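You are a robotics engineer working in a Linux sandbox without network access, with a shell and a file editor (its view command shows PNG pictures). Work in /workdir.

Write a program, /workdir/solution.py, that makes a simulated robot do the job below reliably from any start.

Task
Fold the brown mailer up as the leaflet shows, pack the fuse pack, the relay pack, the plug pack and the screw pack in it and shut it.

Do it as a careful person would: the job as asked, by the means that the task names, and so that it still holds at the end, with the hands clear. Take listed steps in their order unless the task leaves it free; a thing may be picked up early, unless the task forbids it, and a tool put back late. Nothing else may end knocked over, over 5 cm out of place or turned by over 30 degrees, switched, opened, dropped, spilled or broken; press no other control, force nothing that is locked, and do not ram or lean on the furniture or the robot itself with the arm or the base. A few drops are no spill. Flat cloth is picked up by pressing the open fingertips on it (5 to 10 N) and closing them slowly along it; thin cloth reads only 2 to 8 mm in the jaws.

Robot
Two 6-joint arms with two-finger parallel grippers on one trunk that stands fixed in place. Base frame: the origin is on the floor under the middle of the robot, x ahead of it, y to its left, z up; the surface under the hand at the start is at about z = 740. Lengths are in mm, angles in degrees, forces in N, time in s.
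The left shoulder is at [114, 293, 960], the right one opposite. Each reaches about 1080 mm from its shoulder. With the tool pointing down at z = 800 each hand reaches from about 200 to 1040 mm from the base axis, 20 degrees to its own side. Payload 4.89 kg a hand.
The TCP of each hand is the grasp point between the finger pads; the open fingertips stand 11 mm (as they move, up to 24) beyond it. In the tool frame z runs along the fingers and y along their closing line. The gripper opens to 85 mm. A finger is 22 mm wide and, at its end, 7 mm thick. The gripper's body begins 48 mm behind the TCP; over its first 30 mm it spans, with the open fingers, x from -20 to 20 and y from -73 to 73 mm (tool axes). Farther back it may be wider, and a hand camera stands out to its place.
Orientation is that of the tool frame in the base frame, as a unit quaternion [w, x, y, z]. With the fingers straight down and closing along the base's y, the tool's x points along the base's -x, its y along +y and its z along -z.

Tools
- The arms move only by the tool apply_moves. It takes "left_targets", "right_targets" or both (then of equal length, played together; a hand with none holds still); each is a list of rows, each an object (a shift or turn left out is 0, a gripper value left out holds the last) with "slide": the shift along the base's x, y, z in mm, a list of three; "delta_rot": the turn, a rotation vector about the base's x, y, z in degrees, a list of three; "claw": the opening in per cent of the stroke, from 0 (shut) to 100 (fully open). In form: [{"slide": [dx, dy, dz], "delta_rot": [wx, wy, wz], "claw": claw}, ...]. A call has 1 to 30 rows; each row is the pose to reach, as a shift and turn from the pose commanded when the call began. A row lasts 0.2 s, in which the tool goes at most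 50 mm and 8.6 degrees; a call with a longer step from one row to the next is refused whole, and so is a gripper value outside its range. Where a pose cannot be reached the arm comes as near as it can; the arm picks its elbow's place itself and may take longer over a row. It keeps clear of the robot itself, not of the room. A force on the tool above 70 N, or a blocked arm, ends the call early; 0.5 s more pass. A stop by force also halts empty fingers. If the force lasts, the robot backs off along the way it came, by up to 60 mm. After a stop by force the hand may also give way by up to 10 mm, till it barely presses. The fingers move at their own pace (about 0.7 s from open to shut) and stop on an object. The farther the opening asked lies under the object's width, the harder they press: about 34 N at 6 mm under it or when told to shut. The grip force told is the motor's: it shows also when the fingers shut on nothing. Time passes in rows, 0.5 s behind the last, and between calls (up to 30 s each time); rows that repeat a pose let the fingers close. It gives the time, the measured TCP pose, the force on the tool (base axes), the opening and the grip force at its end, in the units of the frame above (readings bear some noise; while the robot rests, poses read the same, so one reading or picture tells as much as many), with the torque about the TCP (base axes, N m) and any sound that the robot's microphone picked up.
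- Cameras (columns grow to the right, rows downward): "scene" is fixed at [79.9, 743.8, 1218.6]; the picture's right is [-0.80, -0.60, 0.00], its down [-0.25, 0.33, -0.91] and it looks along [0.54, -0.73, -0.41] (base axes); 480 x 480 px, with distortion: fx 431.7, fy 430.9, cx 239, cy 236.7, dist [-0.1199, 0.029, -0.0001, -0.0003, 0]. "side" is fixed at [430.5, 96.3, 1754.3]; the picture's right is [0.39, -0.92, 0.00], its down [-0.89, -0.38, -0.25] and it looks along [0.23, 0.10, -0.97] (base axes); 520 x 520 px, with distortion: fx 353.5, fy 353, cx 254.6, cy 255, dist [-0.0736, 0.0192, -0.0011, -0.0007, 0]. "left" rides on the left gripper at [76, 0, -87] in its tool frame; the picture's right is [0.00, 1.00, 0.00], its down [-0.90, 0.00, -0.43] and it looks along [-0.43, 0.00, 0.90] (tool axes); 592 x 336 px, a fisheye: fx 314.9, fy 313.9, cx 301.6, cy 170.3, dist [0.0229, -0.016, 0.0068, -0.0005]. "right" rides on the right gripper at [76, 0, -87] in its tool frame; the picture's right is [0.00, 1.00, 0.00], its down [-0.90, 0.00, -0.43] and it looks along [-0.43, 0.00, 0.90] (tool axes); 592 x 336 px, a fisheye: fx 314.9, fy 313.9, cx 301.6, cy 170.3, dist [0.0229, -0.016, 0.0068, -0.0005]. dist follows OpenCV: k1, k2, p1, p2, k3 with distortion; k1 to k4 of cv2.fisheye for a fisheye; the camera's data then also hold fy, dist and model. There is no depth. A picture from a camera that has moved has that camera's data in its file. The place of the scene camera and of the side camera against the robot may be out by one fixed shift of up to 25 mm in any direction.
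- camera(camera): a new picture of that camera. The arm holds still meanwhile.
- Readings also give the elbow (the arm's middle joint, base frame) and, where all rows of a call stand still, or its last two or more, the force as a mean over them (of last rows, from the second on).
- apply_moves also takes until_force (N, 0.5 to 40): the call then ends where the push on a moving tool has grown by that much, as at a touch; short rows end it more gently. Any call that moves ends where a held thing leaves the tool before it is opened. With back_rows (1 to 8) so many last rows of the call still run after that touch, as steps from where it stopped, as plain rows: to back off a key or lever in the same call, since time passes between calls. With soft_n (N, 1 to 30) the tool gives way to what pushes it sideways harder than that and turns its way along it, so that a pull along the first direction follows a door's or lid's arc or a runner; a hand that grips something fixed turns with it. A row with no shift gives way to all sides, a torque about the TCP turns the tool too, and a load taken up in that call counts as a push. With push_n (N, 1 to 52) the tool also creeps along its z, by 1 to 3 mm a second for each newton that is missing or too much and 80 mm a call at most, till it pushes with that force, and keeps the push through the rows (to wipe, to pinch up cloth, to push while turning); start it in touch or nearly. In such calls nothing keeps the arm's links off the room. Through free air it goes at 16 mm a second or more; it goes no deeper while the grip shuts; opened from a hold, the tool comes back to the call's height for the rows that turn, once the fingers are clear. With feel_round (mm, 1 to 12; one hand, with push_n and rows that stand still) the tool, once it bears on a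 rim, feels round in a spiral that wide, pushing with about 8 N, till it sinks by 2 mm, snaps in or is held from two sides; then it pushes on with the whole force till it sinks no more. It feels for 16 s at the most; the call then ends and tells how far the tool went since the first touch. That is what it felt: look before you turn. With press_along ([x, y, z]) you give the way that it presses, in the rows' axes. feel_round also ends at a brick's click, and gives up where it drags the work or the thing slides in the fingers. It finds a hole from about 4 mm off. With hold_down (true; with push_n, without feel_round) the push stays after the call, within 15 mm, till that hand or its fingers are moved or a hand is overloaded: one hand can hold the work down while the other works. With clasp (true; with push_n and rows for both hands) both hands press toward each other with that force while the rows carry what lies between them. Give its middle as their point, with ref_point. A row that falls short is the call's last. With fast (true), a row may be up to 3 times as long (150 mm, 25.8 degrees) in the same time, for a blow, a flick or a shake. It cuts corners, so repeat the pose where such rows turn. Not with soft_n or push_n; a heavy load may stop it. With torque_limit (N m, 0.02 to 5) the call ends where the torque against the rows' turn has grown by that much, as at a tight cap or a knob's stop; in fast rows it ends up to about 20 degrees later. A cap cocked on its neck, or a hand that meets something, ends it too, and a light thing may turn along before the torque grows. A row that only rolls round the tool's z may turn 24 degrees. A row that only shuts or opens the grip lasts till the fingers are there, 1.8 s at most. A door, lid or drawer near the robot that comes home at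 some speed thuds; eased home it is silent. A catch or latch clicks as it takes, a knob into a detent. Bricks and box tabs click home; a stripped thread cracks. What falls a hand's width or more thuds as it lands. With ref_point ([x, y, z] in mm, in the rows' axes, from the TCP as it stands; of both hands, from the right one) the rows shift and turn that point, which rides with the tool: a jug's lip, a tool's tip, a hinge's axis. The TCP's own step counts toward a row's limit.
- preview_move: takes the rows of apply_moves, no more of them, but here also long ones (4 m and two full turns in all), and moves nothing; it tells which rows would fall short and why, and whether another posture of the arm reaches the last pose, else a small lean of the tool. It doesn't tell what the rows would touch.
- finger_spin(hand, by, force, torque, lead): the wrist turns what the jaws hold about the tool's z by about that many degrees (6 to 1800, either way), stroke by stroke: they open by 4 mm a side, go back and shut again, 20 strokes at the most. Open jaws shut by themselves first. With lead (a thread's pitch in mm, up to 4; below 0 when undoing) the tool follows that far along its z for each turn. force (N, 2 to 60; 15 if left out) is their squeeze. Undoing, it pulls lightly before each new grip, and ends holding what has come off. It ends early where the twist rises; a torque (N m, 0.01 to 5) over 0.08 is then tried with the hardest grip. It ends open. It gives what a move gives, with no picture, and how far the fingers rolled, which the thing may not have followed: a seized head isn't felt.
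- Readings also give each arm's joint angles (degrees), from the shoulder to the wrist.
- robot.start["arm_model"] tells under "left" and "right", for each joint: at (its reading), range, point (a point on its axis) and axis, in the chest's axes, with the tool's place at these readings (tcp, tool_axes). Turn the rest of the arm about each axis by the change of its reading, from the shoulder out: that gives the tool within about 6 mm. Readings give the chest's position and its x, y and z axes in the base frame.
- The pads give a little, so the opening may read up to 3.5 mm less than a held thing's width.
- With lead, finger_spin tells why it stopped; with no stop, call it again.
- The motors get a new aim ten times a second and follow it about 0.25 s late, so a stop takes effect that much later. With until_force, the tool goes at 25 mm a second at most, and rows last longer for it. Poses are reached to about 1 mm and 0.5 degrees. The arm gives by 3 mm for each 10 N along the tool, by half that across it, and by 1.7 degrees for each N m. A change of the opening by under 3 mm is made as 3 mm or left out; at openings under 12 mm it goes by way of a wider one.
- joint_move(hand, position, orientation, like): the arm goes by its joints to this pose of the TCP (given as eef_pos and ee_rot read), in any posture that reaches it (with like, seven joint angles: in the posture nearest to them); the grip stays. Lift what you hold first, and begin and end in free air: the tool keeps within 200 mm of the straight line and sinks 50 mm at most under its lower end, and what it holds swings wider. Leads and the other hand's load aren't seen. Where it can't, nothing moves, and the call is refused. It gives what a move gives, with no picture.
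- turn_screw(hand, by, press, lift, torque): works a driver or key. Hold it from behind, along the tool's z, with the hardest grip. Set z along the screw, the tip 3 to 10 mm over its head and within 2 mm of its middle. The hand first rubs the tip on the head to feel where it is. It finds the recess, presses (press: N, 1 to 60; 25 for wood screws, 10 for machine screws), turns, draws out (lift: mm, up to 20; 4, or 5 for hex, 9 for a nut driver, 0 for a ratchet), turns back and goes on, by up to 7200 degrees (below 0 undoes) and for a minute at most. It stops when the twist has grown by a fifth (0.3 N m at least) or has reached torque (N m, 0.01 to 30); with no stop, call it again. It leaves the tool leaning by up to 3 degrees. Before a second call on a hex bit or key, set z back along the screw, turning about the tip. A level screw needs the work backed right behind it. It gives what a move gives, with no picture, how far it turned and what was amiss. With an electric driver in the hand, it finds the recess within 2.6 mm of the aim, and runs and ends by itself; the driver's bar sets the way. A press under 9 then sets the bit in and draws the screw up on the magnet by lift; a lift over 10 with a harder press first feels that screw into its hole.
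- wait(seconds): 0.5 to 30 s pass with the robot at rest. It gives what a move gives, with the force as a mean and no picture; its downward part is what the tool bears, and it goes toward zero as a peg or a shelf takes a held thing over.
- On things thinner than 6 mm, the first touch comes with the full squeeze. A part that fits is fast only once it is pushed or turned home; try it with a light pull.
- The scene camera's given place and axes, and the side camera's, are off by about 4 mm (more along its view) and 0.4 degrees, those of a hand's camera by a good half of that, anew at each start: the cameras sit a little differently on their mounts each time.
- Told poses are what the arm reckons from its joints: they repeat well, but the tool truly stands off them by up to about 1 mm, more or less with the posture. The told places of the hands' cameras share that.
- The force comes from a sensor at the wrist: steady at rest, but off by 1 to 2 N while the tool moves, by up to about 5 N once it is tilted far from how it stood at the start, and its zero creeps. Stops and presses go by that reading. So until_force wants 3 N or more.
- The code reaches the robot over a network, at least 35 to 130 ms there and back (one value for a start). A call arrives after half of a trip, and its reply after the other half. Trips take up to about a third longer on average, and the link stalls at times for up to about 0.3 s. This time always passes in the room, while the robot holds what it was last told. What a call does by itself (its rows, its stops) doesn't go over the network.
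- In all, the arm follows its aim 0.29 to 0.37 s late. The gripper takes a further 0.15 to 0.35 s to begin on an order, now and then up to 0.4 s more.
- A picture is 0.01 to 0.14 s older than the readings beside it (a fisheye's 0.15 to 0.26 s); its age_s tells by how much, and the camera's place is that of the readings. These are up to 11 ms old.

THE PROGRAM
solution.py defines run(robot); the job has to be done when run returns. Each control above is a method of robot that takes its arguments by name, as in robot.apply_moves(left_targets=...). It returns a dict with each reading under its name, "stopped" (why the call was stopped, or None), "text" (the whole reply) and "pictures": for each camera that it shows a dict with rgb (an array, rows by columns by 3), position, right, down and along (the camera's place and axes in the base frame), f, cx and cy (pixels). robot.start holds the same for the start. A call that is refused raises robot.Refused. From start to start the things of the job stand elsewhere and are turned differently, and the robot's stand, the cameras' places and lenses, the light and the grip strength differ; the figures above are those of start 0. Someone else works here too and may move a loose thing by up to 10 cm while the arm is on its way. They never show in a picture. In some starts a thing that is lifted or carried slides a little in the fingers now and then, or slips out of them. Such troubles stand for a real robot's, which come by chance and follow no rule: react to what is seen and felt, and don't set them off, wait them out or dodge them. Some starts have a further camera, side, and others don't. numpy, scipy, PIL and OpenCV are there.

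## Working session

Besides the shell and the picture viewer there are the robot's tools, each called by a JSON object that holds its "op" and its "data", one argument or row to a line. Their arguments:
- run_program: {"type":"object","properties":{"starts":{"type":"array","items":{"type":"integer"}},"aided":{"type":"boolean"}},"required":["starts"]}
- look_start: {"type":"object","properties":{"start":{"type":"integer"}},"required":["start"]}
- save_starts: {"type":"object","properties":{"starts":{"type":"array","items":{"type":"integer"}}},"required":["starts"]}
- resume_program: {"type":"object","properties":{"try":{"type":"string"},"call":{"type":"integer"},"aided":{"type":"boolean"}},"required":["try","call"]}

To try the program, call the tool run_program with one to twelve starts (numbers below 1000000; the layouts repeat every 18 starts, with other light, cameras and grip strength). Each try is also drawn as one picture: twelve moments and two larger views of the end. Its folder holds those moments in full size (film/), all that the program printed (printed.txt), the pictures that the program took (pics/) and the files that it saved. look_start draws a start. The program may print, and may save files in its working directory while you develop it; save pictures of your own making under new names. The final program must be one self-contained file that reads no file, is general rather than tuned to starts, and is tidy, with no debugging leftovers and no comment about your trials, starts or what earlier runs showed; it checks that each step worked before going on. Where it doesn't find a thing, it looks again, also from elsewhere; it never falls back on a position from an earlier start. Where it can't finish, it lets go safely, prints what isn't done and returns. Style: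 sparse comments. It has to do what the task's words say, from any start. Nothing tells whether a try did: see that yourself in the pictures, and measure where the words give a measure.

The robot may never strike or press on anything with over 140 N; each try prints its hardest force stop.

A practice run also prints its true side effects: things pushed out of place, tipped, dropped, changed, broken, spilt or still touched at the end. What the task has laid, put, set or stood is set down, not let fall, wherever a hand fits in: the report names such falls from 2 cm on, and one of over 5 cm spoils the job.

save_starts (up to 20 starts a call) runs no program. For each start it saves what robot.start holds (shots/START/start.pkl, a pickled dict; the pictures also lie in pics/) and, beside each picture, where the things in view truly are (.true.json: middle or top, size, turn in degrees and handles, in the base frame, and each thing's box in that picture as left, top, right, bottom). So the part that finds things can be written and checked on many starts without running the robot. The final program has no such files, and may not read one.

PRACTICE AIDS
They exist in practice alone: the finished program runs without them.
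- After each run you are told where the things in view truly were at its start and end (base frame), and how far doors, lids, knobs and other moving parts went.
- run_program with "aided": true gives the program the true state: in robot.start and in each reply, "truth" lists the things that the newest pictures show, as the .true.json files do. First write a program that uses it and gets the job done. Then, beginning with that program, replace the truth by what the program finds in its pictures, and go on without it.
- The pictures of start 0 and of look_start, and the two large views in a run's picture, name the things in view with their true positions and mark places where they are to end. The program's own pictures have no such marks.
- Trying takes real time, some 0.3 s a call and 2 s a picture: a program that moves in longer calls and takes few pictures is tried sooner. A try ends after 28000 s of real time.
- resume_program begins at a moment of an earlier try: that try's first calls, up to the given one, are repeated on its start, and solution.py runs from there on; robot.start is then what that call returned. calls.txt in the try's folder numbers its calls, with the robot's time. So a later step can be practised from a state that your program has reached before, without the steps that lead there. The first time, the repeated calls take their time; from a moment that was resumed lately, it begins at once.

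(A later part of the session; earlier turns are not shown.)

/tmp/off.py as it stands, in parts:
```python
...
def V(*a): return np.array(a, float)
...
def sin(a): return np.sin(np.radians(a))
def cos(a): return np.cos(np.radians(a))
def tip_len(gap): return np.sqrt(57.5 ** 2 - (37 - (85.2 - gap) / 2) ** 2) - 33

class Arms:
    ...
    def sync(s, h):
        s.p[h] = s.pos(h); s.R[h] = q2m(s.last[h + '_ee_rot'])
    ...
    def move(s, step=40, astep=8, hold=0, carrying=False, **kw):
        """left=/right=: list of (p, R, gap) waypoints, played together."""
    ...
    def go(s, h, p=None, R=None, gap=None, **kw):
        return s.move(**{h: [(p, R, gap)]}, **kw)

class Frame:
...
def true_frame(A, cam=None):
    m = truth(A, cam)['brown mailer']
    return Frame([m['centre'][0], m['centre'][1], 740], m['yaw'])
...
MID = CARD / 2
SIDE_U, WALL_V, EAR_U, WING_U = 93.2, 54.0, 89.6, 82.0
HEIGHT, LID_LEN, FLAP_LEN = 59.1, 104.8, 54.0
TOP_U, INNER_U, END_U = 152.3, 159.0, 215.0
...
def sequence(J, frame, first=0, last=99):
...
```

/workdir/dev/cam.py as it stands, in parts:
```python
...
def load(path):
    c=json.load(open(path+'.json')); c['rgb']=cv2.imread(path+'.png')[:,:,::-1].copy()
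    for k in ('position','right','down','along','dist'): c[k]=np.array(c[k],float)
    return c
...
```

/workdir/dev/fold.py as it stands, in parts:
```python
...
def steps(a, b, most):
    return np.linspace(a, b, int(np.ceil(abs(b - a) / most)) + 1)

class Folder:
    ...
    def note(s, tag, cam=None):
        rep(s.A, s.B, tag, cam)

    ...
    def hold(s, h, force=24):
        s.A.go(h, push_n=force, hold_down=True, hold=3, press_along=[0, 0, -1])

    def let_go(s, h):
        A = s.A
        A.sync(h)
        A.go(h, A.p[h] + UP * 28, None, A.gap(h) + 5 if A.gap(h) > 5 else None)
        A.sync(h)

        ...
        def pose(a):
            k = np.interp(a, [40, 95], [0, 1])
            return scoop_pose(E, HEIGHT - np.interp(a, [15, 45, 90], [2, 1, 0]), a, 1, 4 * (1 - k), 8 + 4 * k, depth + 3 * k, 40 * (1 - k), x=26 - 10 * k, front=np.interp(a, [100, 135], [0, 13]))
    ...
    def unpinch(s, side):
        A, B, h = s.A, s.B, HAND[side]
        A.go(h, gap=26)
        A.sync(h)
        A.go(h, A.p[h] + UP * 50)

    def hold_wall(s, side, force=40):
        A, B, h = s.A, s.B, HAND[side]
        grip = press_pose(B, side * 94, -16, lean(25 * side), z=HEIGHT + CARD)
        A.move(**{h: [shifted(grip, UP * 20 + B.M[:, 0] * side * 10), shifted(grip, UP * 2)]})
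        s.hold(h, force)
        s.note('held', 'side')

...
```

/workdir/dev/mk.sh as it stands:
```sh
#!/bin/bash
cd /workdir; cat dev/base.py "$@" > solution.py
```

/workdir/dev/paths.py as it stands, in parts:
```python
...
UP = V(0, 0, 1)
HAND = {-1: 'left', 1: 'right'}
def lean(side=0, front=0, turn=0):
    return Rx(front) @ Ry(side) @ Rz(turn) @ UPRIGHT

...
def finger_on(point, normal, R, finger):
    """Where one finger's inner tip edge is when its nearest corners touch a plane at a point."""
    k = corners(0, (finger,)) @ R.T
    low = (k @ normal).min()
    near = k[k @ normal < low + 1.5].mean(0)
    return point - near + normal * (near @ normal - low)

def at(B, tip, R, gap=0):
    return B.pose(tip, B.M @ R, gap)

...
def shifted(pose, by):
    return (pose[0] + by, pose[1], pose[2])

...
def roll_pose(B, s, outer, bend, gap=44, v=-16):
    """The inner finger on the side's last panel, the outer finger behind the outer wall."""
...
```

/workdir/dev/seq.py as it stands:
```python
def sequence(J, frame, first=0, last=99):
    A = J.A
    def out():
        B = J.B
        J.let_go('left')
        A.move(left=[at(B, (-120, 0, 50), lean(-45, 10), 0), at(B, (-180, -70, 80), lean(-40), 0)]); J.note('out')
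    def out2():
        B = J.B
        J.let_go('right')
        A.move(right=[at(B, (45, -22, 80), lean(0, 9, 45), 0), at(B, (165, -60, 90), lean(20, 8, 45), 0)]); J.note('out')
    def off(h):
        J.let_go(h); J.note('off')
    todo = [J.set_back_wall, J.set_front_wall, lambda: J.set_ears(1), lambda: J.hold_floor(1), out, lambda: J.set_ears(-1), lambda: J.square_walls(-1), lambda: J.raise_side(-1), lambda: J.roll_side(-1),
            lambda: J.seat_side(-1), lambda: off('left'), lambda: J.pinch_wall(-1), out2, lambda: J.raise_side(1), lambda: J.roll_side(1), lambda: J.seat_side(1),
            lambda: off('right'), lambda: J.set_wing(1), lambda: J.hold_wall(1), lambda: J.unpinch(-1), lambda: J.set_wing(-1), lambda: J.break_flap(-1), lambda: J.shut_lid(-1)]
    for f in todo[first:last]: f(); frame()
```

```bash
cd /workdir; ls runs/033_start3 runs/033_start3/film runs/033_start3/pics | head -80; cat dev/mont.py; sed -n 1,30p runs/033_start3/calls.txt | cut -c1-150
```

```text
runs/033_start3:
calls.txt
film
film.png
log.txt
pics
printed.txt
solution.py

runs/033_start3/film:
00_73s.png
01_86s.png
02_109s.png
03_125s.png
04_150s.png
05_167s.png
06_203s.png
07_227s.png
08_265s.png
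09_298s.png
10_352s.png
11_390s.png

runs/033_start3/pics:
176_side.json
176_side.png
177_side.json
177_side.png
180_side.json
180_side.png
182_side.json
182_side.png
184_side.json
184_side.png
186_side.json
186_side.png
188_side.json
188_side.png
190_side.json
190_side.png
192_side.json
192_side.png
196_side.json
196_side.png
198_side.json
198_side.png
201_side.json
201_side.png
205_side.json
205_side.png
207_side.json
207_side.png
210_side.json
210_side.png
215_side.json
215_side.png
218_side.json
218_side.png
220_side.json
220_side.png
224_side.json
224_side.png
226_side.json
226_side.png
230_side.json
230_side.png
232_side.json
232_side.png
235_side.json
235_side.png
237_side.json
237_side.png
239_side.json
239_side.png
241_side.json
241_side.png
243_side.json
243_side.png
245_side.json
245_side.png
import sys
from PIL import Image, ImageDraw
# mont.py out cols scale files...
out,cols,sc=sys.argv[1],int(sys.argv[2]),float(sys.argv[3]); fs=sys.argv[4:]
ims=[Image.open(f).convert('RGB') for f in fs]
ims=[i.resize((int(i.width*sc),int(i.height*sc)),Image.LANCZOS) for i in ims]
w=max(i.width for i in ims); h=max(i.height for i in ims)
W=Image.new('RGB',(w*cols,h*((len(ims)+cols-1)//cols)))
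for k,(i,f) in enumerate(zip(ims,fs)):
    ImageDraw.Draw(i).text((3,3),f.split('/')[-1][:-4],fill=(255,0,0),font_size=16); W.paste(i,((k%cols)*w,(k//cols)*h))
W.save(out)
1 0.1 s camera
2 3.5 s apply_moves
3 5.9 s apply_moves
4 8.2 s apply_moves
5 9.6 s apply_moves
6 9.7 s camera
7 13.5 s apply_moves
8 15.1 s apply_moves
9 15.2 s camera
10 16.4 s apply_moves
11 17.9 s apply_moves
12 19.5 s apply_moves
13 22.1 s apply_moves
14 28.8 s apply_moves
15 32.4 s apply_moves
16 35.3 s apply_moves
17 35.4 s camera
18 36.4 s apply_moves
19 38.4 s apply_moves
20 38.5 s camera
21 43.2 s apply_moves
22 43.3 s camera
23 44.3 s apply_moves
24 44.6 s camera
25 44.7 s camera
26 47.0 s apply_moves
27 51.5 s apply_moves
28 51.6 s camera
29 58.4 s apply_moves
30 65.2 s apply_moves
```

```bash
cd /workdir; awk '/^def roll_pose/,/^def lid_frame/' runs/032_start3/solution.py; awk '/def roll_side/,/def pinch_wall/' runs/032_start3/solution.py; python dev/mont.py dev/a.png 3 1 runs/033_start3/pics/18{2,4,6}_side.png; cat dev/geo.py | head -80
```

```text
def roll_pose(B, s, outer, bend, gap=50, v=-16):
    """The inner finger on the side's last panel, the outer finger behind the outer wall."""
    way = lambda a: V(s * cos(a), 0, sin(a))
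    a = outer + bend
    r = np.interp(bend, [140, 160, 180], [42, 36, 31])
    n = V(s * sin(a), 0, -cos(a))
    c = V(s * SIDE_U, v, MID) + HEIGHT * way(outer) + (INNER_U - TOP_U) * way(outer + bend / 2) + r * way(a) + MID * n
    tilt = np.interp(a, [40, 100, 180, 235], [58, 30, 18, 0])
    R = lean(s * tilt)
    pad = finger_on(c, n, R, s)
    if bend > 90: gap = min(gap, (SIDE_U + MID + .7 - s * pad[0]) / cos(tilt))
    return at(B, pad - s * R[:, 1] * gap / 2, R, gap)

def lid_frame(lid):
    def roll_side(s, side):
        A, B, h = s.A, s.B, HAND[side]
        pose = lambda *k: roll_pose(B, side, *k)
        entry = pose(32, 0, 0)
        A.move(**{h: [back_off(entry, 60), entry]})
        s.note('entry', 'side')
        A.move(**{h: [pose(*k, 0) for k in ((50, 2), (60, 5), (70, 8), (80, 11), (90, 15), (90, 30), (90, 42))]})
        s.note('up', 'side')
        A.move(**{h: [pose(90, 42 + gap / 5, gap) for gap in steps(0, 50, 9)[1:]]}, hold=2)
        s.note('opened', 'side')
        for a, bend in ((52, 130), (130, 155), (155, 165), (165, 172), (172, 180)):
            A.move(**{h: [pose(90, k) for k in steps(a, bend, 10)[1:]]}, hold=1)
            s.note(f'bend {bend}', 'side')
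        A.go(h, gap=5, hold=2)
        s.note('squeeze', 'side')
        A.move(**{h: [shifted(pose(90, 180), -UP * z)[:2] + (5,) for z in (2, 4, 6)]}, hold=2)
        s.note('drag', 'side')

    def seat_side(s, side):
        A, B, h = s.A, s.B, HAND[side]
        over = lambda z, gap: at(B, (side * 89.5, -16, z), lean(0, 3), gap)
        A.move(**{h: [over(25, 24)] * 3 + [over(74, 24)] + [over(74, 0)] * 3 + [over(65, 0)]})
        s.note('over', 'side')
        s.hold(h, 22)
        s.note('seated', 'side')

    def pinch_wall(s, side):
import pickle
from scipy.spatial import cKDTree
def _box(x, y, z, d=3):
    ax = [np.linspace(a, b, max(2, int(abs(b - a) / d) + 1)) for a, b in (x, y, z)]
    G = np.stack(np.meshgrid(*ax, indexing='ij'), -1)
    m = np.zeros(G.shape[:3], bool); m[[0, -1]] = 1; m[:, [0, -1]] = 1; m[:, :, [0, -1]] = 1
    return G[m]
def _bar(a, b, r, hx):
    a, b = np.array(a), np.array(b); out = []
    for t in np.linspace(0, 1, int(np.linalg.norm(b - a) / 4) + 2):
        c = a + (b - a) * t
        for k in range(8):
            for x in (-hx, 0, hx): out.append([x, c[0] + r * np.cos(k * np.pi / 4), c[1] + r * np.sin(k * np.pi / 4)])
    return np.array(out)
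def _cyl(r, z0, z1):
    return np.array([[r * np.cos(a), r * np.sin(a), z] for z in np.arange(z0, z1, 6) for a in np.linspace(0, 6.28, 36)])
_G = {}
def gripper(gap):
    gap = round(gap)
    if gap in _G: return _G[gap]
    t = tip_len(gap); h = gap / 2; P = {}
    k = np.interp(gap, [0, 40, 85], [56, 61, 62]), np.interp(gap, [0, 40, 85], [-61, -72, -86])
    for s, n in ((1, '+'), (-1, '-')):
        m = V(1, s, 1)
        P['pad' + n] = _box((-11, 11), (h, h + 6.5), (t - 37.5, t), 2) * m
        P['back' + n] = _box((-10, 10), (h + 6.5, h + 12), (t - 38, t - 6), 2.5) * m
        P['link' + n] = np.vstack([_bar((h + 8, t - 43), (h + 25, t - 49), 6, 14.5), _bar((h + 25, t - 49), k, 6, 12), _bar(k, (31, -84), 6, 12), _bar((h + 7.5, t - 45), (13, -78), 6, 19.5)]) * m
    P['body'] = np.vstack([_box((-19, 19), (-22, 22), (-75, -48)), _box((-19, 19), (-42, 42), (-100, -72), 5), _cyl(40, -200, -99), _cyl(45, -290, -200)])
    P['cam'] = np.vstack([_box((70, 99), (-14, 14), (-111, -82), 4), _box((38, 75), (-5, 5), (-120, -100), 5)])
    P['plug'] = _box((-60, -36), (-14, 14), (-110, -80), 4)
    _G[gap] = P
    return P
def cloud(B, pose):
    p, R, g = pose
    return {k: (v @ R.T + p - B.o) @ B.M for k, v in gripper(g).items()}
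def _pd(P, name, T):
    R, t = T; q = (P - t) @ R; poly = np.array(DIE[name][3], float)
    a, b = poly, np.roll(poly, -1, 0); d = b - a
    w = q[:, None, :2] - a; s = np.clip((w * d).sum(-1) / (d * d).sum(-1), 0, 1)
    e = np.linalg.norm(w - s[..., None] * d, axis=-1).min(1)
    cr = ((a[:, 1] > q[:, None, 1]) != (b[:, 1] > q[:, None, 1])) & (q[:, None, 0] < a[:, 0] + (q[:, None, 1] - a[:, 1]) * d[:, 0] / (d[:, 1] + 1e-12))
    e[cr.sum(1) % 2 == 1] = 0
    return np.hypot(e, np.maximum(abs(q[:, 2] - MID) - MID, 0))
def clear(B, pose, ang, lim=10, skip=()):
    T = placements(ang); out = {}
    for k, P in cloud(B, pose).items():
        if P[:, 2].min() < lim and not k.startswith(('pad', 'back')): out[k + ':table'] = P[:, 2].min()
        for n in DIE:
            if n in skip: continue
            poly = np.c_[np.array(DIE[n][3], float), np.full(len(DIE[n][3]), MID)] @ T[n][0].T + T[n][1]
            m = np.all((P > poly.min(0) - lim - 2) & (P < poly.max(0) + lim + 2), 1)
            if m.any():
                d = _pd(P[m], n, T[n]).min()
                if d < lim: out[k + ':' + n] = d
    return out
def fmt(d): return ' '.join(f'{k}={v:.0f}' for k, v in sorted(d.items(), key=lambda x: x[1]))
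def gg(B, a, b):
    A_, B_ = cloud(B, a), cloud(B, b); best = (1e9, '')
    for k, P in A_.items():
        t = cKDTree(P)
        for l, Q in B_.items(): best = min(best, (round(t.query(Q)[0].min()), k + ':' + l))
    return best
AM = pickle.load(open('/workdir/shots/0/start.pkl', 'rb'))['arm_model']
def fk(h, q):
    m = AM[h]; R, t = np.eye(3), V(0, 0, 960); pts = []; axes = []
    for i in range(7):
        c, a = np.array(m['point'][i]), np.array(m['axis'][i]); pts.append(R @ c + t); axes.append(R @ a)
        Ri = vr(a * (q[i] - m['at'][i])); t = R @ (c - Ri @ c) + t; R = R @ Ri
    return R @ np.array(m['tcp']) + t, R @ np.array(m['tool_axes']).T, np.array(pts), np.array(axes)
def ik(h, p, R, q=None):
    q = np.array(AM[h]['at'] if q is None else q, float)
    for _ in range(200):
        p1, R1, pts, ax = fk(h, q); e = np.r_[p - p1, np.radians(rv(R @ R1.T)) * 300]
        if np.abs(e).max() < .05: break
        J = np.vstack([np.cross(ax, p1 - pts).T, ax.T * 300]); e *= min(1, 40 / np.abs(e).max())
        q += np.degrees(np.linalg.solve(J.T @ J + 25 * np.eye(7), J.T @ e))
    return q, np.abs(e).max()
def arm(h, q):
    p, R, pts, ax = fk(h, q); out = []
    def seg(a, b, r): out.extend(np.r_[a + (b - a) * t, r] for t in np.linspace(0, 1, 10))
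```

View /workdir/dev/a.png

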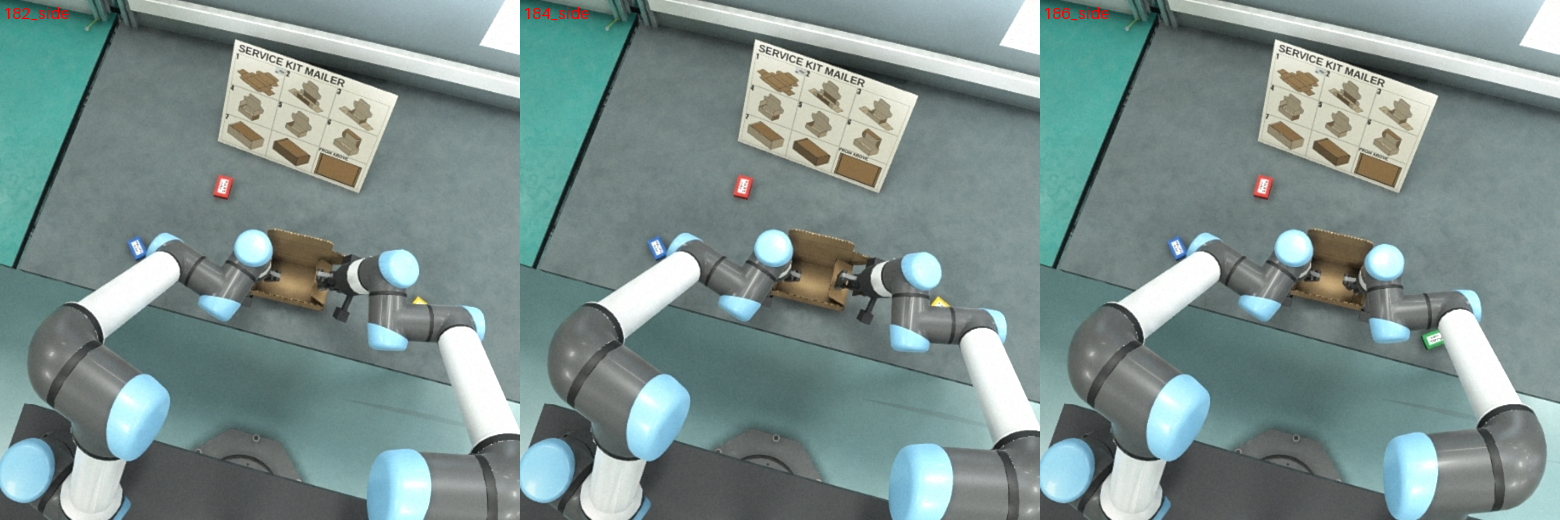

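```bash
cd /workdir; python - <<'E'
import re
p=open('dev/paths.py').read()
a=p.index('def roll_pose'); b=p.index('def lid_frame')
p=p[:a]+'''def roll_pose(B, s, outer, bend, gap=50, v=-16):
    """The inner finger on the side's last panel, the outer finger behind the outer wall."""
    way = lambda a: V(s * cos(a), 0, sin(a))
    a = outer + bend
    r = np.interp(bend, [160, 180], [41, 27])
    n = V(s * sin(a), 0, -cos(a))
    crease = V(s * SIDE_U, v, MID) + HEIGHT * way(outer)
    c = crease + (INNER_U - TOP_U) * way(outer + min(90, bend * .7)) + r * way(a) + MID * n
    tilt = np.interp(a, [40, 100, 180, 220, 248, 252, 270], [58, 30, 18, 0, -18, -18, 0])
    R = lean(s * tilt)
    pad = finger_on(c, n, R, s)
    if bend > 90:
        wide = (SIDE_U + MID - s * pad[0]) / cos(tilt) if tilt > 0 else (pad - crease) @ R[:, 1] * s + MID
        gap = min(gap, wide + np.interp(bend, [150, 165], [.7, -1]))
    return at(B, pad - s * R[:, 1] * gap / 2, R, gap)

'''+p[b:]
open('dev/paths.py','w').write(p)
f=open('dev/fold.py').read()
a=f.index("        A.move(**{h: [pose(90, 42 + gap / 5, gap)"); b=f.index("    def pinch_wall")
f=f[:a]+'''        A.move(**{h: [pose(90, 42 + gap / 5, gap) for gap in steps(0, 50, 9)[1:]]}, hold=2)
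        s.note('opened')
        for a, b in ((52, 130), (130, 150), (150, 162), (162, 168), (168, 174), (174, 180)):
            A.move(**{h: [pose(90, k) for k in steps(a, b, 10 if b < 160 else 3)[1:]]}, hold=1)
            s.note(f'bend {b}')
        A.go(h, gap=0)
        s.note('squeeze')

    def seat_side(s, side):
        A, B, h = s.A, s.B, HAND[side]
        over = lambda z, gap: at(B, (side * 89.5, -16, z), lean(0, 3), gap)
        A.move(**{h: [over(33, 13)] * 3 + [over(30, 13), over(27, 13)]})
        s.note('relaxed')
        A.move(**{h: [over(27, 24)] * 3 + [over(74, 24)] + [over(74, 0)] * 3 + [over(65, 0)]})
        s.note('over')
        s.hold(h, 22)
        s.note('seated')

'''+f[b:]
f=f.replace(", 'side')",")")
open('dev/fold.py','w').write(f)
E
cat > dev/e3.py <<'E'
def run(robot):
    J = Folder(robot); A = J.A; J.B = B = true_frame(A, 'side')
    J.unpinch(-1)
    A.go('left', gap=0)
    J.hold_wall(-1)
    J.B = true_frame(A)
    sequence(J, lambda: setattr(J, 'B', true_frame(A)), 14, 17)
E
cat dev/mock.py dev/off.sh dev/o3.py; sed -n 80,140p dev/geo.py
```

```text
import sys
def m2q(R):
    q = Rot.from_matrix(R).as_quat(); return [q[3], q[0], q[1], q[2]]
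class Mock:
    def __init__(s, n=3):
        s.start = pickle.load(open(f'/workdir/shots/{n}/start.pkl', 'rb')); s.st = dict(s.start); s.path = []; s.qs = {}; s.t = 0
        s.cmd = {h: [np.array(s.st[h + '_eef_pos']), q2m(s.st[h + '_ee_rot']), 85.2] for h in HANDS}
    def reply(s, stopped=None):
        r = dict(s.st, stopped=stopped, text='', t=s.t)
        for h, (p, R, g) in s.cmd.items():
            r[h + '_eef_pos'] = list(p); r[h + '_ee_rot'] = m2q(R); r[h + '_finger_gap'] = g
        return r
    def apply_moves(s, left_targets=None, right_targets=None, **kw):
        base = {h: list(v) for h, v in s.cmd.items()}
        rows = dict(left=left_targets, right=right_targets); n = len(left_targets or right_targets)
        if 'until_force' in kw: n = max(1, int(n * .6))
        for i in range(n):
            for h in HANDS:
                if rows[h]:
                    w = rows[h][i]
                    s.cmd[h] = [base[h][0] + w['slide'], vr(w['delta_rot']) @ base[h][1], w['claw'] * .852 if 'claw' in w else s.cmd[h][2]]
            s.path.append({h: tuple(v) for h, v in s.cmd.items()})
        s.t += .2 * n + .7
        return s.reply('touch' if 'until_force' in kw else None)
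    def wait(s, seconds): s.t += seconds; return s.reply()
    def flush(s, tag, B, ang=None, lim=8, skip=()):
        el = {h: 999 for h in HANDS}; q5 = {h: [] for h in HANDS}; q7 = {h: [] for h in HANDS}; q6 = {h: [] for h in HANDS}; aa = g = 999; low = 999; cl = {}; err = 0; prev = None; em = 0
        for k, w in enumerate(s.path):
            key = [np.r_[w[h][0], w[h][1].ravel()].round(2).tolist() for h in HANDS]
            if key == prev: continue
            out = []
            for i, h in enumerate(HANDS):
                s.qs[h], e = ik(h, w[h][0], w[h][1], s.qs.get(h)); q = s.qs[h]; err = max(err, e); out.append(arm(h, q))
                el[h] = min(el[h], q[3]); em = max(em, q[3]); q5[h].append(q[4]); q6[h].append(q[5]); q7[h].append(q[6]); low = min(low, (out[-1][:, 2] - out[-1][:, 3]).min() - 740)
                if ang is not None and (prev is None or key[i] != prev[i]):
                    for n, v in clear(B, w[h], ang, lim).items():
                        n = h[0] + '.' + n.replace('+', '').replace('-', '')
                        if not any(re.search(x, n) for x in skip): cl[n] = min(cl.get(n, 99), v)
            prev = key
            aa = min(aa, (np.linalg.norm(out[0][:, None, :3] - out[1][None, :, :3], axis=-1) - out[0][:, None, 3] - out[1][None, :, 3]).min())
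            if np.linalg.norm(w['left'][0] - w['right'][0]) < 260 and k % 2 == 0: g = min(g, gg(B, w['left'], w['right'])[0])
        rng = lambda v: f'{min(v):.0f}..{max(v):.0f}' if v else ''
        if s.path: print(f"{s.t:.0f}s {tag}: el {el['left']:.0f}/{el['right']:.0f}<{em:.0f} q5 {rng(q5['left'])}/{rng(q5['right'])} q6 {rng(q6['left'])}/{rng(q6['right'])} q7 {rng(q7['left'])}/{rng(q7['right'])} aa {aa:.0f} gg {g} low {low:.0f}", f'ERR {err:.0f}' if err > .5 else '', fmt(cl))
        s.path = []
def log(*a): print(*a)
STATE = {}
def rep(A, B, tag, cam=None):
    step = sys._getframe(2).f_code.co_name
    st = STATE.get((step, tag), (None,))
    A.r.flush(step + ' ' + tag, B, st[0], skip=st[1:])
#!/bin/bash
cd /workdir; cat dev/base.py dev/model.py dev/geo.py "$@" > /tmp/off.py; python3 /tmp/off.py
up = dict(back=95, bearL=-27, bearR=-27); up2 = dict(up, front=95, fearL=-40, fearR=-40); up3 = dict(up2, fearR=85, bearR=85, front=91); up4 = dict(up3, fearL=85, bearL=85, back=91)
STATE = {('set_back_wall', 'entry'): (dict(back=52), 'r.(pad|back):floor', 'inner'), ('set_back_wall', 'back done'): (up, ), ('set_front_wall', 'held'): (up, '(pad|back):floor', 'inner'),
 ('set_front_wall', 'front done'): (up2, 'pad|back:'), ('hold_floor', 'held'): (up3, ':floor'), ('sequence', 'out'): (up3, ':floor'), ('set_ears', 'ear 90'): (dict(back=91, front=91), ':floor', 'ear'),
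 ('raise_side', 'side'): (up4, 'outer|top|inner'), ('roll_side', 'up'): (up4, 'outer|top|inner'),('roll_side', 'bend 90'): (up4, 'outer|top|inner'),('roll_side', 'bend 165'): (up4, 'outer|top|inner'),}
box = dict(back=89, front=89, **{k + x: 90 for k in ('fear', 'bear', 'outer', 'top', 'inner') for x in 'LR'}); box2 = dict(box, wingL=95, wingR=95)
STATE.update({('out', 'out'): (up3, ':floor'), ('out2', 'out'): (up4, ':floor'), ('seat_side', 'over'): (box, 'pad|back:'), ('hold_wall', 'held'): (dict(box, wingR=92), 'pad|back:'), ('set_wing', 'wing 90'): (box, '(pad|back):(wing|top|outer|inner)'), ('set_wing', 'wing done'): (dict(box, wingL=160, wingR=160), '(pad|back):(wing|top|outer|inner)'),
 ('break_flap', 'pinched'): (box2, 'pad:flap'), ('break_flap', 'bent'): (box2, 'flap'), ('shut_lid', 'entry'): (dict(box2, flap=50),), ('shut_lid', 'lid 65'): (dict(box2, flap=112, lid=50), ':lid|:flap'), ('shut_lid', 'down'): (dict(box2, flap=90, lid=90), ':lid|:flap')})
STATE.update({('set_back_wall', 'squared'): (dict(up, back=91), '(pad|back):back', 'inner'), ('square_walls', 'squared'): (up4, '(pad|back):(back|front|floor)'), ('set_front_wall', 'held'): (dict(up, back=91), '(pad|back):floor', 'inner'), ('set_front_wall', 'front done'): (dict(up2, back=91), 'pad|back:')})
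for o in ([640, 0, 740],):
    r = Mock(); J = Folder(r); A = J.A; J.B = B = Frame(o, -90)
    J.break_back_crease(); sequence(J, lambda: 0)
    def seg(a, b, r): out.extend(np.r_[a + (b - a) * t, r] for t in np.linspace(0, 1, 10))
    w1 = pts[4] + ax[4] * ((pts[5] - pts[4]) @ ax[4]); e = unit(w1 - pts[4]); wc = p - R[:, 2] * 242
    seg(pts[4] - e * 30, w1, 45); seg(w1 - unit(wc - w1) * 20, wc, 43); seg(wc - R[:, 2] * 20, wc + R[:, 2] * 60, 43)
    el = pts[3] + ax[4] * ((pts[4] - pts[3]) @ ax[4]); seg(pts[4], el, 45); seg(el, pts[3], 62)
    return np.array(out)
def arms(a, b, qs):
    out = []
    for h, pose in zip(HANDS, (a, b)):
        qs[h], e = ik(h, pose[0], pose[1], qs.get(h)); out.append(arm(h, qs[h]))
    d = np.linalg.norm(out[0][:, None, :3] - out[1][None, :, :3], axis=-1) - out[0][:, None, 3] - out[1][None, :, 3]
    return f"aa={d.min():.0f} low={[int((o[:, 2] - o[:, 3]).min() - 740) for o in out]} qL={qs['left'][4:].round()} qR={qs['right'][4:].round()}"
```

```bash
cd /workdir; cat > dev/o4.py <<'E'
B = Frame([0,0,0],0)
for bend in (90,110,130,140,150,158,162,168,174,180):
    p,R,g = roll_pose(B,1,90,bend); tip = p+R[:,2]*tip_len(g); c = R[:,1]
    print(bend, 'gap %.1f'%g, 'inner', tip+c*g/2, 'outer', tip-c*g/2, R[:,2].round(2)*100)
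E
dev/off.sh dev/paths.py dev/o4.py; dev/mk.sh dev/model.py dev/paths.py dev/fold.py dev/seq.py dev/e3.py
```

```text
90 gap 50.0 inner [ 46.2 -16.   64.7] outer [ 93.8 -16.   49.3] [-31.   0. -95.]
110 gap 48.1 inner [ 47.7 -16.   49.1] outer [ 95.2 -16.   41.6] [-16.   0. -99.]
130 gap 40.9 inner [ 54.3 -16.   35. ] outer [ 95.2 -16.   35. ] [   0.    0. -100.]
140 gap 39.3 inner [ 59.1 -16.   29.8] outer [ 98.2 -16.   34.2] [ 11.   0. -99.]
150 gap 37.4 inner [ 64.9 -16.   25.5] outer [101.3 -16.   33.9] [ 22.   0. -97.]
158 gap 34.8 inner [ 69.9 -16.   22.9] outer [103.  -16.   33.6] [ 31.   0. -95.]
162 gap 31.3 inner [ 73.  -16.   23.1] outer [102.8 -16.   32.8] [ 31.   0. -95.]
168 gap 22.4 inner [ 77.9 -16.   26. ] outer [ 99.8 -16.   30.7] [ 21.   0. -98.]
174 gap 14.7 inner [ 81.9 -16.   29.5] outer [ 96.6 -16.   31. ] [ 10.   0. -99.]
180 gap 8.3 inner [ 85.2 -16.   33.4] outer [ 93.5 -16.   33.4] [   0.    0. -100.]
```

```bash
cd /workdir; sed -i 's/def roll_pose(B, s, outer, bend, gap=50, v=-16)/def roll_pose(B, s, outer, bend, gap=56, v=-16)/; s/    if bend > 90:/    if bend > 80:/; s/np.interp(bend, \[150, 165\], \[.7, -1\])/np.interp(bend, [85, 120, 150, 165], [6, .7, .7, -1])/' dev/paths.py; sed -i 's/for gap in steps(0, 50, 9)/for gap in steps(0, 56, 9)/' dev/fold.py; sed -i 's/for bend in (90,/for bend in (52,60,70,80,90,100,/' dev/o4.py; dev/off.sh dev/paths.py dev/o4.py | head -8; dev/mk.sh dev/model.py dev/paths.py dev/fold.py dev/seq.py dev/e3.py
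```

```text
52 gap 56.0 inner [ 63.7 -16.   89.4] outer [114.9 -16.   66.9] [-40.   0. -92.]
60 gap 56.0 inner [ 57.1 -16.   86.1] outer [108.8 -16.   64.7] [-38.   0. -92.]
70 gap 56.0 inner [ 53.1 -16.   78.9] outer [105.4 -16.   58.9] [-36.   0. -93.]
80 gap 56.0 inner [ 50.7 -16.   72. ] outer [103.4 -16.   53.3] [-33.   0. -94.]
90 gap 56.0 inner [ 46.2 -16.   64.7] outer [ 99.5 -16.   47.4] [-31.   0. -95.]
100 gap 53.3 inner [ 46.3 -16.   56.9] outer [ 98.1 -16.   44.4] [-23.   0. -97.]
110 gap 49.6 inner [ 47.7 -16.   49.1] outer [ 96.7 -16.   41.3] [-16.   0. -99.]
130 gap 40.9 inner [ 54.3 -16.   35. ] outer [ 95.2 -16.   35. ] [   0.    0. -100.]
```

{"op": "resume_program", "data": {
  "try": "032_start3",
  "call": 141,
  "aided": true
}}

```text
start 3: the program ran to its end; ended at 317 s after 20 calls; force stops 0; side effects: sk box left side is still touched; sk box left roll is still touched; sk box does not stay where it was left; picture: runs/034_start3/film.png
truly, at the start (base frame, mm): brown mailer middle [625.0, -15.0, 741.0], turned -94.0 degrees; fuse pack middle [843.0, 255.0, 748.0], turned -179.0 degrees; brown mailer inside top [629.0, -15.0, 743.0], turned -94.0 degrees; relay pack middle [616.0, 426.0, 748.0], turned -138.0 degrees; plug pack middle [555.0, -277.0, 748.0], turned 125.0 degrees; screw pack middle [650.0, -330.0, 748.0], turned -116.0 degrees; brown mailer right inner wall middle [613.0, -203.0, 741.0], turned to 0.0 degrees (shut 90.0, open 0.0); brown mailer right wall top middle [615.0, -170.0, 741.0], turned to 0.0 degrees (shut 90.0, open 0.0); brown mailer right back ear middle [700.0, -133.0, 741.0], turned to 0.0 degrees (shut 90.0, open 0.0); brown mailer right outer wall middle [617.0, -138.0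, 741.0], turned to -0.0 degrees (shut 90.0, open 0.0); brown mailer left inner wall middle [637.0, 173.0, 741.0], turned to 0.0 degrees (shut 90.0, open 0.0); brown mailer right lid wing middle [784.0, -129.0, 741.0], turned to 0.0 degrees (shut 90.0, open 0.0); brown mailer left wall top middle [635.0, 141.0, 741.0], turned to 0.0 degrees (shut 90.0, open 0.0); brown mailer right front ear middle [536.0, -123.0, 741.0], turned to -0.0 degrees (shut 90.0, open 0.0); brown mailer left outer wall middle [633.0, 108.0, 741.0], turned to -0.0 degrees (shut 90.0, open 0.0); brown mailer left front ear middle [550.0, 104.0, 741.0], turned to -0.0 degrees (shut 90.0, open 0.0)
truly, at the end (base frame, mm): brown mailer middle [633.0, 11.0, 743.0], turned -89.0 degrees; fuse pack middle [843.0, 255.0, 748.0], turned -179.0 degrees; brown mailer inside top [637.0, 11.0, 744.0], turned -89.0 degrees; relay pack middle [616.0, 426.0, 748.0], turned -138.0 degrees; plug pack middle [555.0, -277.0, 748.0], turned 125.0 degrees; screw pack middle [650.0, -330.0, 748.0], turned -116.0 degrees; brown mailer left wall top middle [632.0, 101.0, 800.0], turned to 88.7 degrees (shut 90.0, open 0.0); brown mailer right wall top middle [635.0, -79.0, 804.0], turned to 69.9 degrees (shut 90.0, open 0.0); brown mailer left outer wall middle [632.0, 104.0, 771.0], turned to 90.4 degrees (shut 90.0, open 0.0); brown mailer left front ear middle [601.0, 101.0, 770.0], turned to 89.9 degrees (shut 90.0, open 0.0); brown mailer left inner wall middle [632.0, 97.0, 772.0], turned to 90.6 degrees (shut 90.0, open 0.0); brown mailer right inner wall middle [635.0, -74.0, 776.0], turned to 106.1 degrees (shut 90.0, open 0.0); brown mailer right front ear middle [604.0, -79.0, 773.0], turned to 89.5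 degrees (shut 90.0, open 0.0); brown mailer right outer wall middle [635.0, -82.0, 774.0], turned to 89.6 degrees (shut 90.0, open 0.0); brown mailer right lid wing middle [691.0, -90.0, 856.0], turned to 0.2 degrees (shut 90.0, open 0.0); brown mailer left lid wing middle [688.0, 117.0, 853.0], turned to 0.3 degrees (shut 90.0, open 0.0)
truly, parts that move: brown mailer right inner wall turns from 90 (shut) to 0 (open) degrees: 0 at the start, 0 to 113.2 on the way, 106.1 at the end; brown mailer right wall top turns from 90 (shut) to 0 (open) degrees: 0 at the start, 0 to 99.2 on the way, 69.9 at the end; brown mailer right back ear turns from 90 (shut) to 0 (open) degrees: 0 at the start, 0 to 89.9 on the way, 89.5 at the end; brown mailer right outer wall turns from 90 (shut) to 0 (open) degrees: -0 at the start, -0 to 90.4 on the way, 89.6 at the end; brown mailer left inner wall turns from 90 (shut) to 0 (open) degrees: 0 at the start, 0 to 90.6 on the way, 90.6 at the end; brown mailer right lid wing turns from 90 (shut) to 0 (open) degrees: 0 at the start, 0 to 0.2 on the way, 0.2 at the end; brown mailer left wall top turns from 90 (shut) to 0 (open) degrees: 0 at the start, 0 to 89.9 on the way, 88.7 at the end; brown mailer right front ear turns from 90 (shut) to 0 (open) degrees: -0 at the start, -0 to 90 on the way, 89.5 at the end
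```

```bash
cd /workdir; dev/L | cut -c1-200
```

```text
/workdir/runs/034_start3
[6 287s] held F=88 LFE=90 LIW=91 LOW=90 LWT=89 ROW=36 | l [-94.5 -15.6  58.8] F[ 0.5 -7.1 33.9] g0 | r [231.   -0.3  66.6] F[-0.3 -0.2 -0.3] g46
[7 292s] entry RFE=82 | box [1. 1. 2.] 0 t0 | r [186.3 -16.1  43.4] F[0.9 0.6 0.7] g0
[8 294s] up RFE=90 RIW=13 ROW=90 RWT=26 | box [1. 1. 3.] 0 t1 | r [ 70.5 -15.8  95.1] F[2.7 0.1 0.5] g0
[9 296s] opened RWT=38 | box [1. 1. 1.] 0 t0 | r [ 87.1 -15.7  79.8] F[ 1.1 -0.9  1.8] g56
[10 300s] bend 130 RBE=90 RIW=27 RWT=99 | box [1. 1. 1.] 0 t0 | r [ 75.2 -16.1  35.5] F[-0.2  0.   2.1] g42
[11 301s] bend 150 RIW=48 | box [1. 1. 1.] 0 t0 | r [ 83.2 -15.5  30.4] F[-0.4 -0.7  2. ] g36
[12 303s] bend 162 RIW=60 | box [1. 1. 2.] 0 t0 | r [ 87.3 -15.6  28.1] F[-2.5  0.2  1. ] g33
[13 304s] bend 168 RIW=84 RWT=82 | box [1. 1. 2.] 0 t0 | r [ 89.  -15.8  28.9] F[-0.2 -0.6  1. ] g24
[14 306s] bend 174 RIW=104 RWT=70 | box [1. 1. 2.] 0 t0
[15 308s] bend 180 RIW=113 RWT=67 | box [1. 2. 3.] 0 t1 | l [-94.8 -14.   58.7] F[-2.  -4.9 38.9] g0 | r [ 90.  -15.7  32.6] F[-1.8  0.1 -1.5] g9
[16 309s] squeeze  | box [1. 2. 3.] 0 t1
[17 311s] relaxed RIW=107 RWT=70 | r [ 89.7 -15.6  27.4] F[-2.6 -0.2  2.5] g13
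[18 315s] over  | r [ 90.1 -16.2  65.1] F[ 0.5 -0.2  0.5] g0
[19 316s] seated  | r [ 89.8 -15.9  62.9] F[ 0.9 -6.2 21.1] g0
[20 317s] off  | box [0. 0. 3.] 0 t1 | r [ 90.4 -16.6  80.4] F[ 0.6 -0.3  0. ] g0
```

```bash
cd /workdir; python - <<'E'
f=open('dev/fold.py').read()
f=f.replace("""        A.go(h, gap=0)
        s.note('squeeze')
""","""        for z in (6, 12, 18):
            A.move(**{h: [shifted(pose(90, 180), -UP * z)]}, step=3, hold=1)
            s.note(f'drag {z}')
""").replace("""        A.move(**{h: [over(33, 13)] * 3 + [over(30, 13), over(27, 13)]})
        s.note('relaxed')
""","""        A.sync(h)
        A.go(h, gap=24)
""").replace("[over(27, 24)] * 3 + [over(74, 24)]","[over(74, 24)]")
open('dev/fold.py','w').write(f)
E
dev/mk.sh dev/model.py dev/paths.py dev/fold.py dev/seq.py dev/e3.py
```

```text
(no output)
```

{"op": "resume_program", "data": {
  "try": "032_start3",
  "call": 141,
  "aided": true
}}

```text
start 3: the program ran to its end; ended at 319 s after 22 calls; force stops 0; side effects: sk box left side is still touched; sk box left roll is still touched; picture: runs/035_start3/film.png
truly, at the start (base frame, mm): brown mailer middle [625.0, -15.0, 741.0], turned -94.0 degrees; fuse pack middle [843.0, 255.0, 748.0], turned -179.0 degrees; brown mailer inside top [629.0, -15.0, 743.0], turned -94.0 degrees; relay pack middle [616.0, 426.0, 748.0], turned -138.0 degrees; plug pack middle [555.0, -277.0, 748.0], turned 125.0 degrees; screw pack middle [650.0, -330.0, 748.0], turned -116.0 degrees; brown mailer right inner wall middle [613.0, -203.0, 741.0], turned to 0.0 degrees (shut 90.0, open 0.0); brown mailer right wall top middle [615.0, -170.0, 741.0], turned to 0.0 degrees (shut 90.0, open 0.0); brown mailer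 right back ear middle [700.0, -133.0, 741.0], turned to 0.0 degrees (shut 90.0, open 0.0); brown mailer right outer wall middle [617.0, -138.0, 741.0], turned to -0.0 degrees (shut 90.0, open 0.0); brown mailer left inner wall middle [637.0, 173.0, 741.0], turned to 0.0 degrees (shut 90.0, open 0.0); brown mailer right lid wing middle [784.0, -129.0, 741.0], turned to 0.0 degrees (shut 90.0, open 0.0); brown mailer left wall top middle [635.0, 141.0, 741.0], turned to 0.0 degrees (shut 90.0, open 0.0); brown mailer right front ear middle [536.0, -123.0, 741.0], turned to -0.0 degrees (shut 90.0, open 0.0); brown mailer left outer wall middle [633.0, 108.0, 741.0], turned to -0.0 degrees (shut 90.0, open 0.0); brown mailer left front ear middle [550.0, 104.0, 741.0], turned to -0.0 degrees (shut 90.0, open 0.0)
truly, at the end (base frame, mm): brown mailer middle [633.0, 11.0, 742.0], turned -89.0 degrees; fuse pack middle [843.0, 255.0, 748.0], turned -179.0 degrees; brown mailer inside top [637.0, 11.0, 744.0], turned -89.0 degrees; relay pack middle [616.0, 426.0, 748.0], turned -138.0 degrees; plug pack middle [555.0, -277.0, 748.0], turned 125.0 degrees; screw pack middle [650.0, -330.0, 748.0], turned -116.0 degrees; brown mailer left wall top middle [631.0, 101.0, 800.0], turned to 88.7 degrees (shut 90.0, open 0.0); brown mailer right wall top middle [634.0, -79.0, 803.0], turned to 88.1 degrees (shut 90.0, open 0.0); brown mailer left outer wall middle [631.0, 104.0, 771.0], turned to 90.4 degrees (shut 90.0, open 0.0); brown mailer left front ear middle [601.0, 101.0, 770.0], turned to 90.0 degrees (shut 90.0, open 0.0); brown mailer left inner wall middle [632.0, 97.0, 772.0], turned to 90.6 degrees (shut 90.0, open 0.0); brown mailer right inner wall middle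 [634.0, -75.0, 774.0], turned to 91.3 degrees (shut 90.0, open 0.0); brown mailer right front ear middle [604.0, -79.0, 772.0], turned to 89.5 degrees (shut 90.0, open 0.0); brown mailer right outer wall middle [635.0, -82.0, 773.0], turned to 89.5 degrees (shut 90.0, open 0.0); brown mailer right lid wing middle [689.0, -90.0, 856.0], turned to 0.2 degrees (shut 90.0, open 0.0); brown mailer left lid wing middle [686.0, 117.0, 853.0], turned to 0.3 degrees (shut 90.0, open 0.0)
truly, parts that move: brown mailer right inner wall turns from 90 (shut) to 0 (open) degrees: 0 at the start, 0 to 113.2 on the way, 91.3 at the end; brown mailer right wall top turns from 90 (shut) to 0 (open) degrees: 0 at the start, 0 to 99.2 on the way, 88.1 at the end; brown mailer right back ear turns from 90 (shut) to 0 (open) degrees: 0 at the start, 0 to 90 on the way, 90 at the end; brown mailer right outer wall turns from 90 (shut) to 0 (open) degrees: -0 at the start, -0 to 90.4 on the way, 89.5 at the end; brown mailer left inner wall turns from 90 (shut) to 0 (open) degrees: 0 at the start, 0 to 90.6 on the way, 90.6 at the end; brown mailer right lid wing turns from 90 (shut) to 0 (open) degrees: 0 at the start, 0 to 0.2 on the way, 0.2 at the end; brown mailer left wall top turns from 90 (shut) to 0 (open) degrees: 0 at the start, 0 to 89.9 on the way, 88.7 at the end; brown mailer right front ear turns from 90 (shut) to 0 (open) degrees: -0 at the start, -0 to 90 on the way, 89.5 at the end
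```

```bash
cd /workdir; dev/L | cut -c1-200 | tail -11
```

```text
[11 301s] bend 150 RIW=48 | box [1. 1. 1.] 0 t0 | r [ 83.2 -15.5  30.4] F[-0.4 -0.7  2. ] g36
[12 303s] bend 162 RIW=60 | box [1. 1. 2.] 0 t0 | r [ 87.3 -15.6  28.1] F[-2.5  0.2  1. ] g33
[13 304s] bend 168 RIW=84 RWT=82 | box [1. 1. 2.] 0 t0 | r [ 89.  -15.8  28.9] F[-0.2 -0.6  1. ] g24
[14 306s] bend 174 RIW=104 RWT=70 | box [1. 1. 2.] 0 t0
[15 308s] bend 180 RIW=113 RWT=67 | box [1. 2. 3.] 0 t1 | l [-94.8 -14.   58.7] F[-2.  -4.9 38.9] g0 | r [ 90.  -15.7  32.6] F[-1.8  0.1 -1.5] g9
[16 309s] drag 6 RIW=106 RWT=75 | box [1. 2. 1.] 0 t0 | r [ 90.7 -15.3  28.9] F[ 1.7 -2.1  4.3] g10
[17 310s] drag 12 RIW=100 RWT=81 | box [1. 2. 1.] 0 t0 | r [ 90.5 -14.7  24.9] F[ 0.2 -0.6  8. ] g10 heard: click, click
[18 312s] drag 18  | box [1. 2. 1.] 0 t0 | r [ 90.5 -14.7  18.6] F[ 0.9 -0.9  7.7] g10
[20 316s] over RIW=98 | r [ 89.  -17.5  62.6] F[ 0.4 -0.1  2.6] g0
[21 318s] seated RIW=91 RWT=89 | box [0. 0. 1.] 0 t0
[22 319s] off  | box [0. 0. 2.] 0 t1 | r [ 89.2 -17.   79.7] F[-0.  -0.9 -0.3] g0
```

```bash
cd /workdir; cat dev/cam.py; python - <<'E'
import json,glob,pickle,numpy as np
for n in range(18):
    T={}
    for f in glob.glob(f'shots/{n}/pics/*.true.json'):
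        for t in json.load(open(f))['things']: T[t['name']]=t
    st=pickle.load(open(f'shots/{n}/start.pkl','rb'))
    s=f"{n:2d} "
    for k in ['brown mailer','fuse pack','relay pack','plug pack','screw pack']:
        t=T.get(k)
        s+=f"{k[:5]} "+(f"{t['centre'][0]:4.0f},{t['centre'][1]:4.0f},{t['yaw']:4.0f} " if t else '      ?      ')
    s+=' side' if 'side' in st['pictures'] else '     '
    s+=' L%s R%s'%(np.round(st['left_eef_pos']).astype(int),np.round(st['right_eef_pos']).astype(int))
    print(s, [k for k in T if not k.startswith('brown') and 'pack' not in k])
E
```

```text
import numpy as np, cv2, json
def load(path):
    c=json.load(open(path+'.json')); c['rgb']=cv2.imread(path+'.png')[:,:,::-1].copy()
    for k in ('position','right','down','along','dist'): c[k]=np.array(c[k],float)
    return c
def project(c,P):
    d=np.asarray(P,float)-c['position']
    x,y,z=d@c['right'],d@c['down'],d@c['along']
    k=c['dist']
    if c['model']=='fisheye':
        r=np.hypot(x,y)+1e-9; t=np.arctan2(r,z); t2=t*t
        s=t*(1+t2*(k[0]+t2*(k[1]+t2*(k[2]+t2*k[3]))))/r
        u,v=x*s,y*s; ok=t<1.3
    else:
        zz=np.maximum(z,1e-3); a,b=x/zz,y/zz; r2=a*a+b*b
        s=1+r2*(k[0]+r2*(k[1]+r2*k[4]))
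        u=a*s+2*k[2]*a*b+k[3]*(r2+2*a*a); v=b*s+k[2]*(r2+2*b*b)+2*k[3]*a*b; ok=(z>1)&(r2<1.5)
    return np.stack([np.where(ok,u*c['f']+c['cx'],-1e4),np.where(ok,v*c['fy']+c['cy'],-1e4)],-1)
def ortho(c,o,ex,ey,xr,yr,res):
    X,Y=np.meshgrid(np.arange(xr[0],xr[1],res),np.arange(yr[1],yr[0],-res))
    P=np.array(o)+X[...,None]*np.array(ex)+Y[...,None]*np.array(ey)
    uv=project(c,P).astype(np.float32)
    return cv2.remap(c['rgb'],uv[...,0],uv[...,1],cv2.INTER_CUBIC)
 0 brown  673, 165,-158 fuse   730, 402, -20 relay  647, 435,  19 plug   577,-141,-113 screw  529, -40, 171  side L[544 481 986] R[ 628 -103  997] []
 1 brown  616,   5,-178 fuse   524, 243, -22 relay  605, 209, -85 plug   595,-318, 100 screw  591,-455,-178  side L[ 647  263 1006] R[ 626 -261  991] []
 2 brown  701, 125,  72 fuse   581, 393,  90 relay  884, 254,  -3 plug   648,-163, 154 screw  786,-308,  68  side L[ 523  350 1028] R[ 638 -148 1059] []
 3 brown  625, -15, -94 fuse   843, 255,-179 relay  616, 426,-138 plug   555,-277, 125 screw  650,-330,-116  side L[ 640  326 1061] R[ 670 -291 1045] []
 4 brown  662,  66, -97 fuse   841, 418,  15 relay  913, 209, 177 plug   801,-347,-170 screw  813,-182,-115  side L[ 542  309 1013] R[ 532 -178 1079] []
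 5 brown  555,  29,-102 fuse   754, 226,  51 relay  556, 334,  33 plug   646,-271, -40 screw  726,-318, 177  side L[ 536  297 1048] R[ 586 -186 1055] []
 6 brown  784, -13,  58 fuse   624, 381,  34 relay  823, 240,  78 plug   652,-387, -59 screw  713,-273, 105  side L[ 630  204 1024] R[ 522 -204 1077] []
 7 brown  672,-105,-101 fuse   725, 246,  56 relay  617, 216, -22 plug   683,-497, -88 screw  924,-302,-106  side L[568 184 974] R[ 722 -364  982] []
 8 brown  721, -82,-112 fuse   921, 130,  10 relay  594, 290, 127 plug   743,-308, 120 screw  684,-434,   5  side L[ 623  186 1043] R[ 595 -325 1056] []
 9 brown  563, 103,-113 fuse   601, 422, 176 relay  730, 314,  90 plug   602,-226,-131 screw  627,-142, 125  side L[579 375 988] R[ 546 -126  982] []
10 brown  602, 111, -55 fuse   535, 393,  96 relay  716, 461,-135 plug   553,-189,-100 screw  690,-242, -61  side L[ 559  327 1033] R[ 555  -78 1061] []
11 brown  496, -71, -98 fuse   501, 215,  23 relay  730, 155,-130 plug   553,-350,   0 screw  736,-233,-122  side L[644 184 994] R[ 598 -355  972] []
12 brown  821, -45, 108 fuse   706, 236, -27 relay  686, 317,-168 plug   874,-356,  54 screw  683,-304,-148  side L[ 626  232 1037] R[ 702 -299 1031] []
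13 brown  734, -22, -99 fuse   741, 449, 168 relay  629, 275, 103 plug   644,-278, 118 screw  981,-196, -16  side L[561 289 982] R[ 656 -285 1028] []
14 brown  595,  -6, -69 fuse   473, 277,  43 relay  524, 370,  46 plug   467,-149, -80 screw  638,-314, -15  side L[526 192 996] R[ 515 -223 1020] []
15 brown  582, -37, -95 fuse   725, 245, -85 relay  742, 168,-168 plug   636,-408,-126 screw  736,-233, -72  side L[ 669  189 1046] R[ 646 -339  999] []
16 brown  812, -57,  74 fuse   550, 203,  59 relay  824, 231,  13 plug   594,-241, 154 screw  628,-437,-165  side L[ 570  246 1082] R[ 617 -267 1066] []
17 brown  696, 132,   0 fuse   708, 526, 122 relay  886, 366, 163 plug   673,-192, 179 screw  803,-197,  87  side L[649 338 986] R[ 675 -219 1004] []
```

```bash
cd /workdir; python - <<'E'
import sys; sys.path.insert(0,'dev')
from PIL import Image, ImageDraw
W=Image.new('RGB',(6*330,3*330))
for n in range(18):
    im=Image.open(f'shots/{n}/pics/000_scene.png').convert('RGB').resize((330,330),Image.LANCZOS)
    ImageDraw.Draw(im).text((3,3),str(n),fill=(255,0,0),font_size=20)
    W.paste(im,(n%6*330,n//6*330))
W.save('dev/a.png')
E
```

```text
(no output)
```

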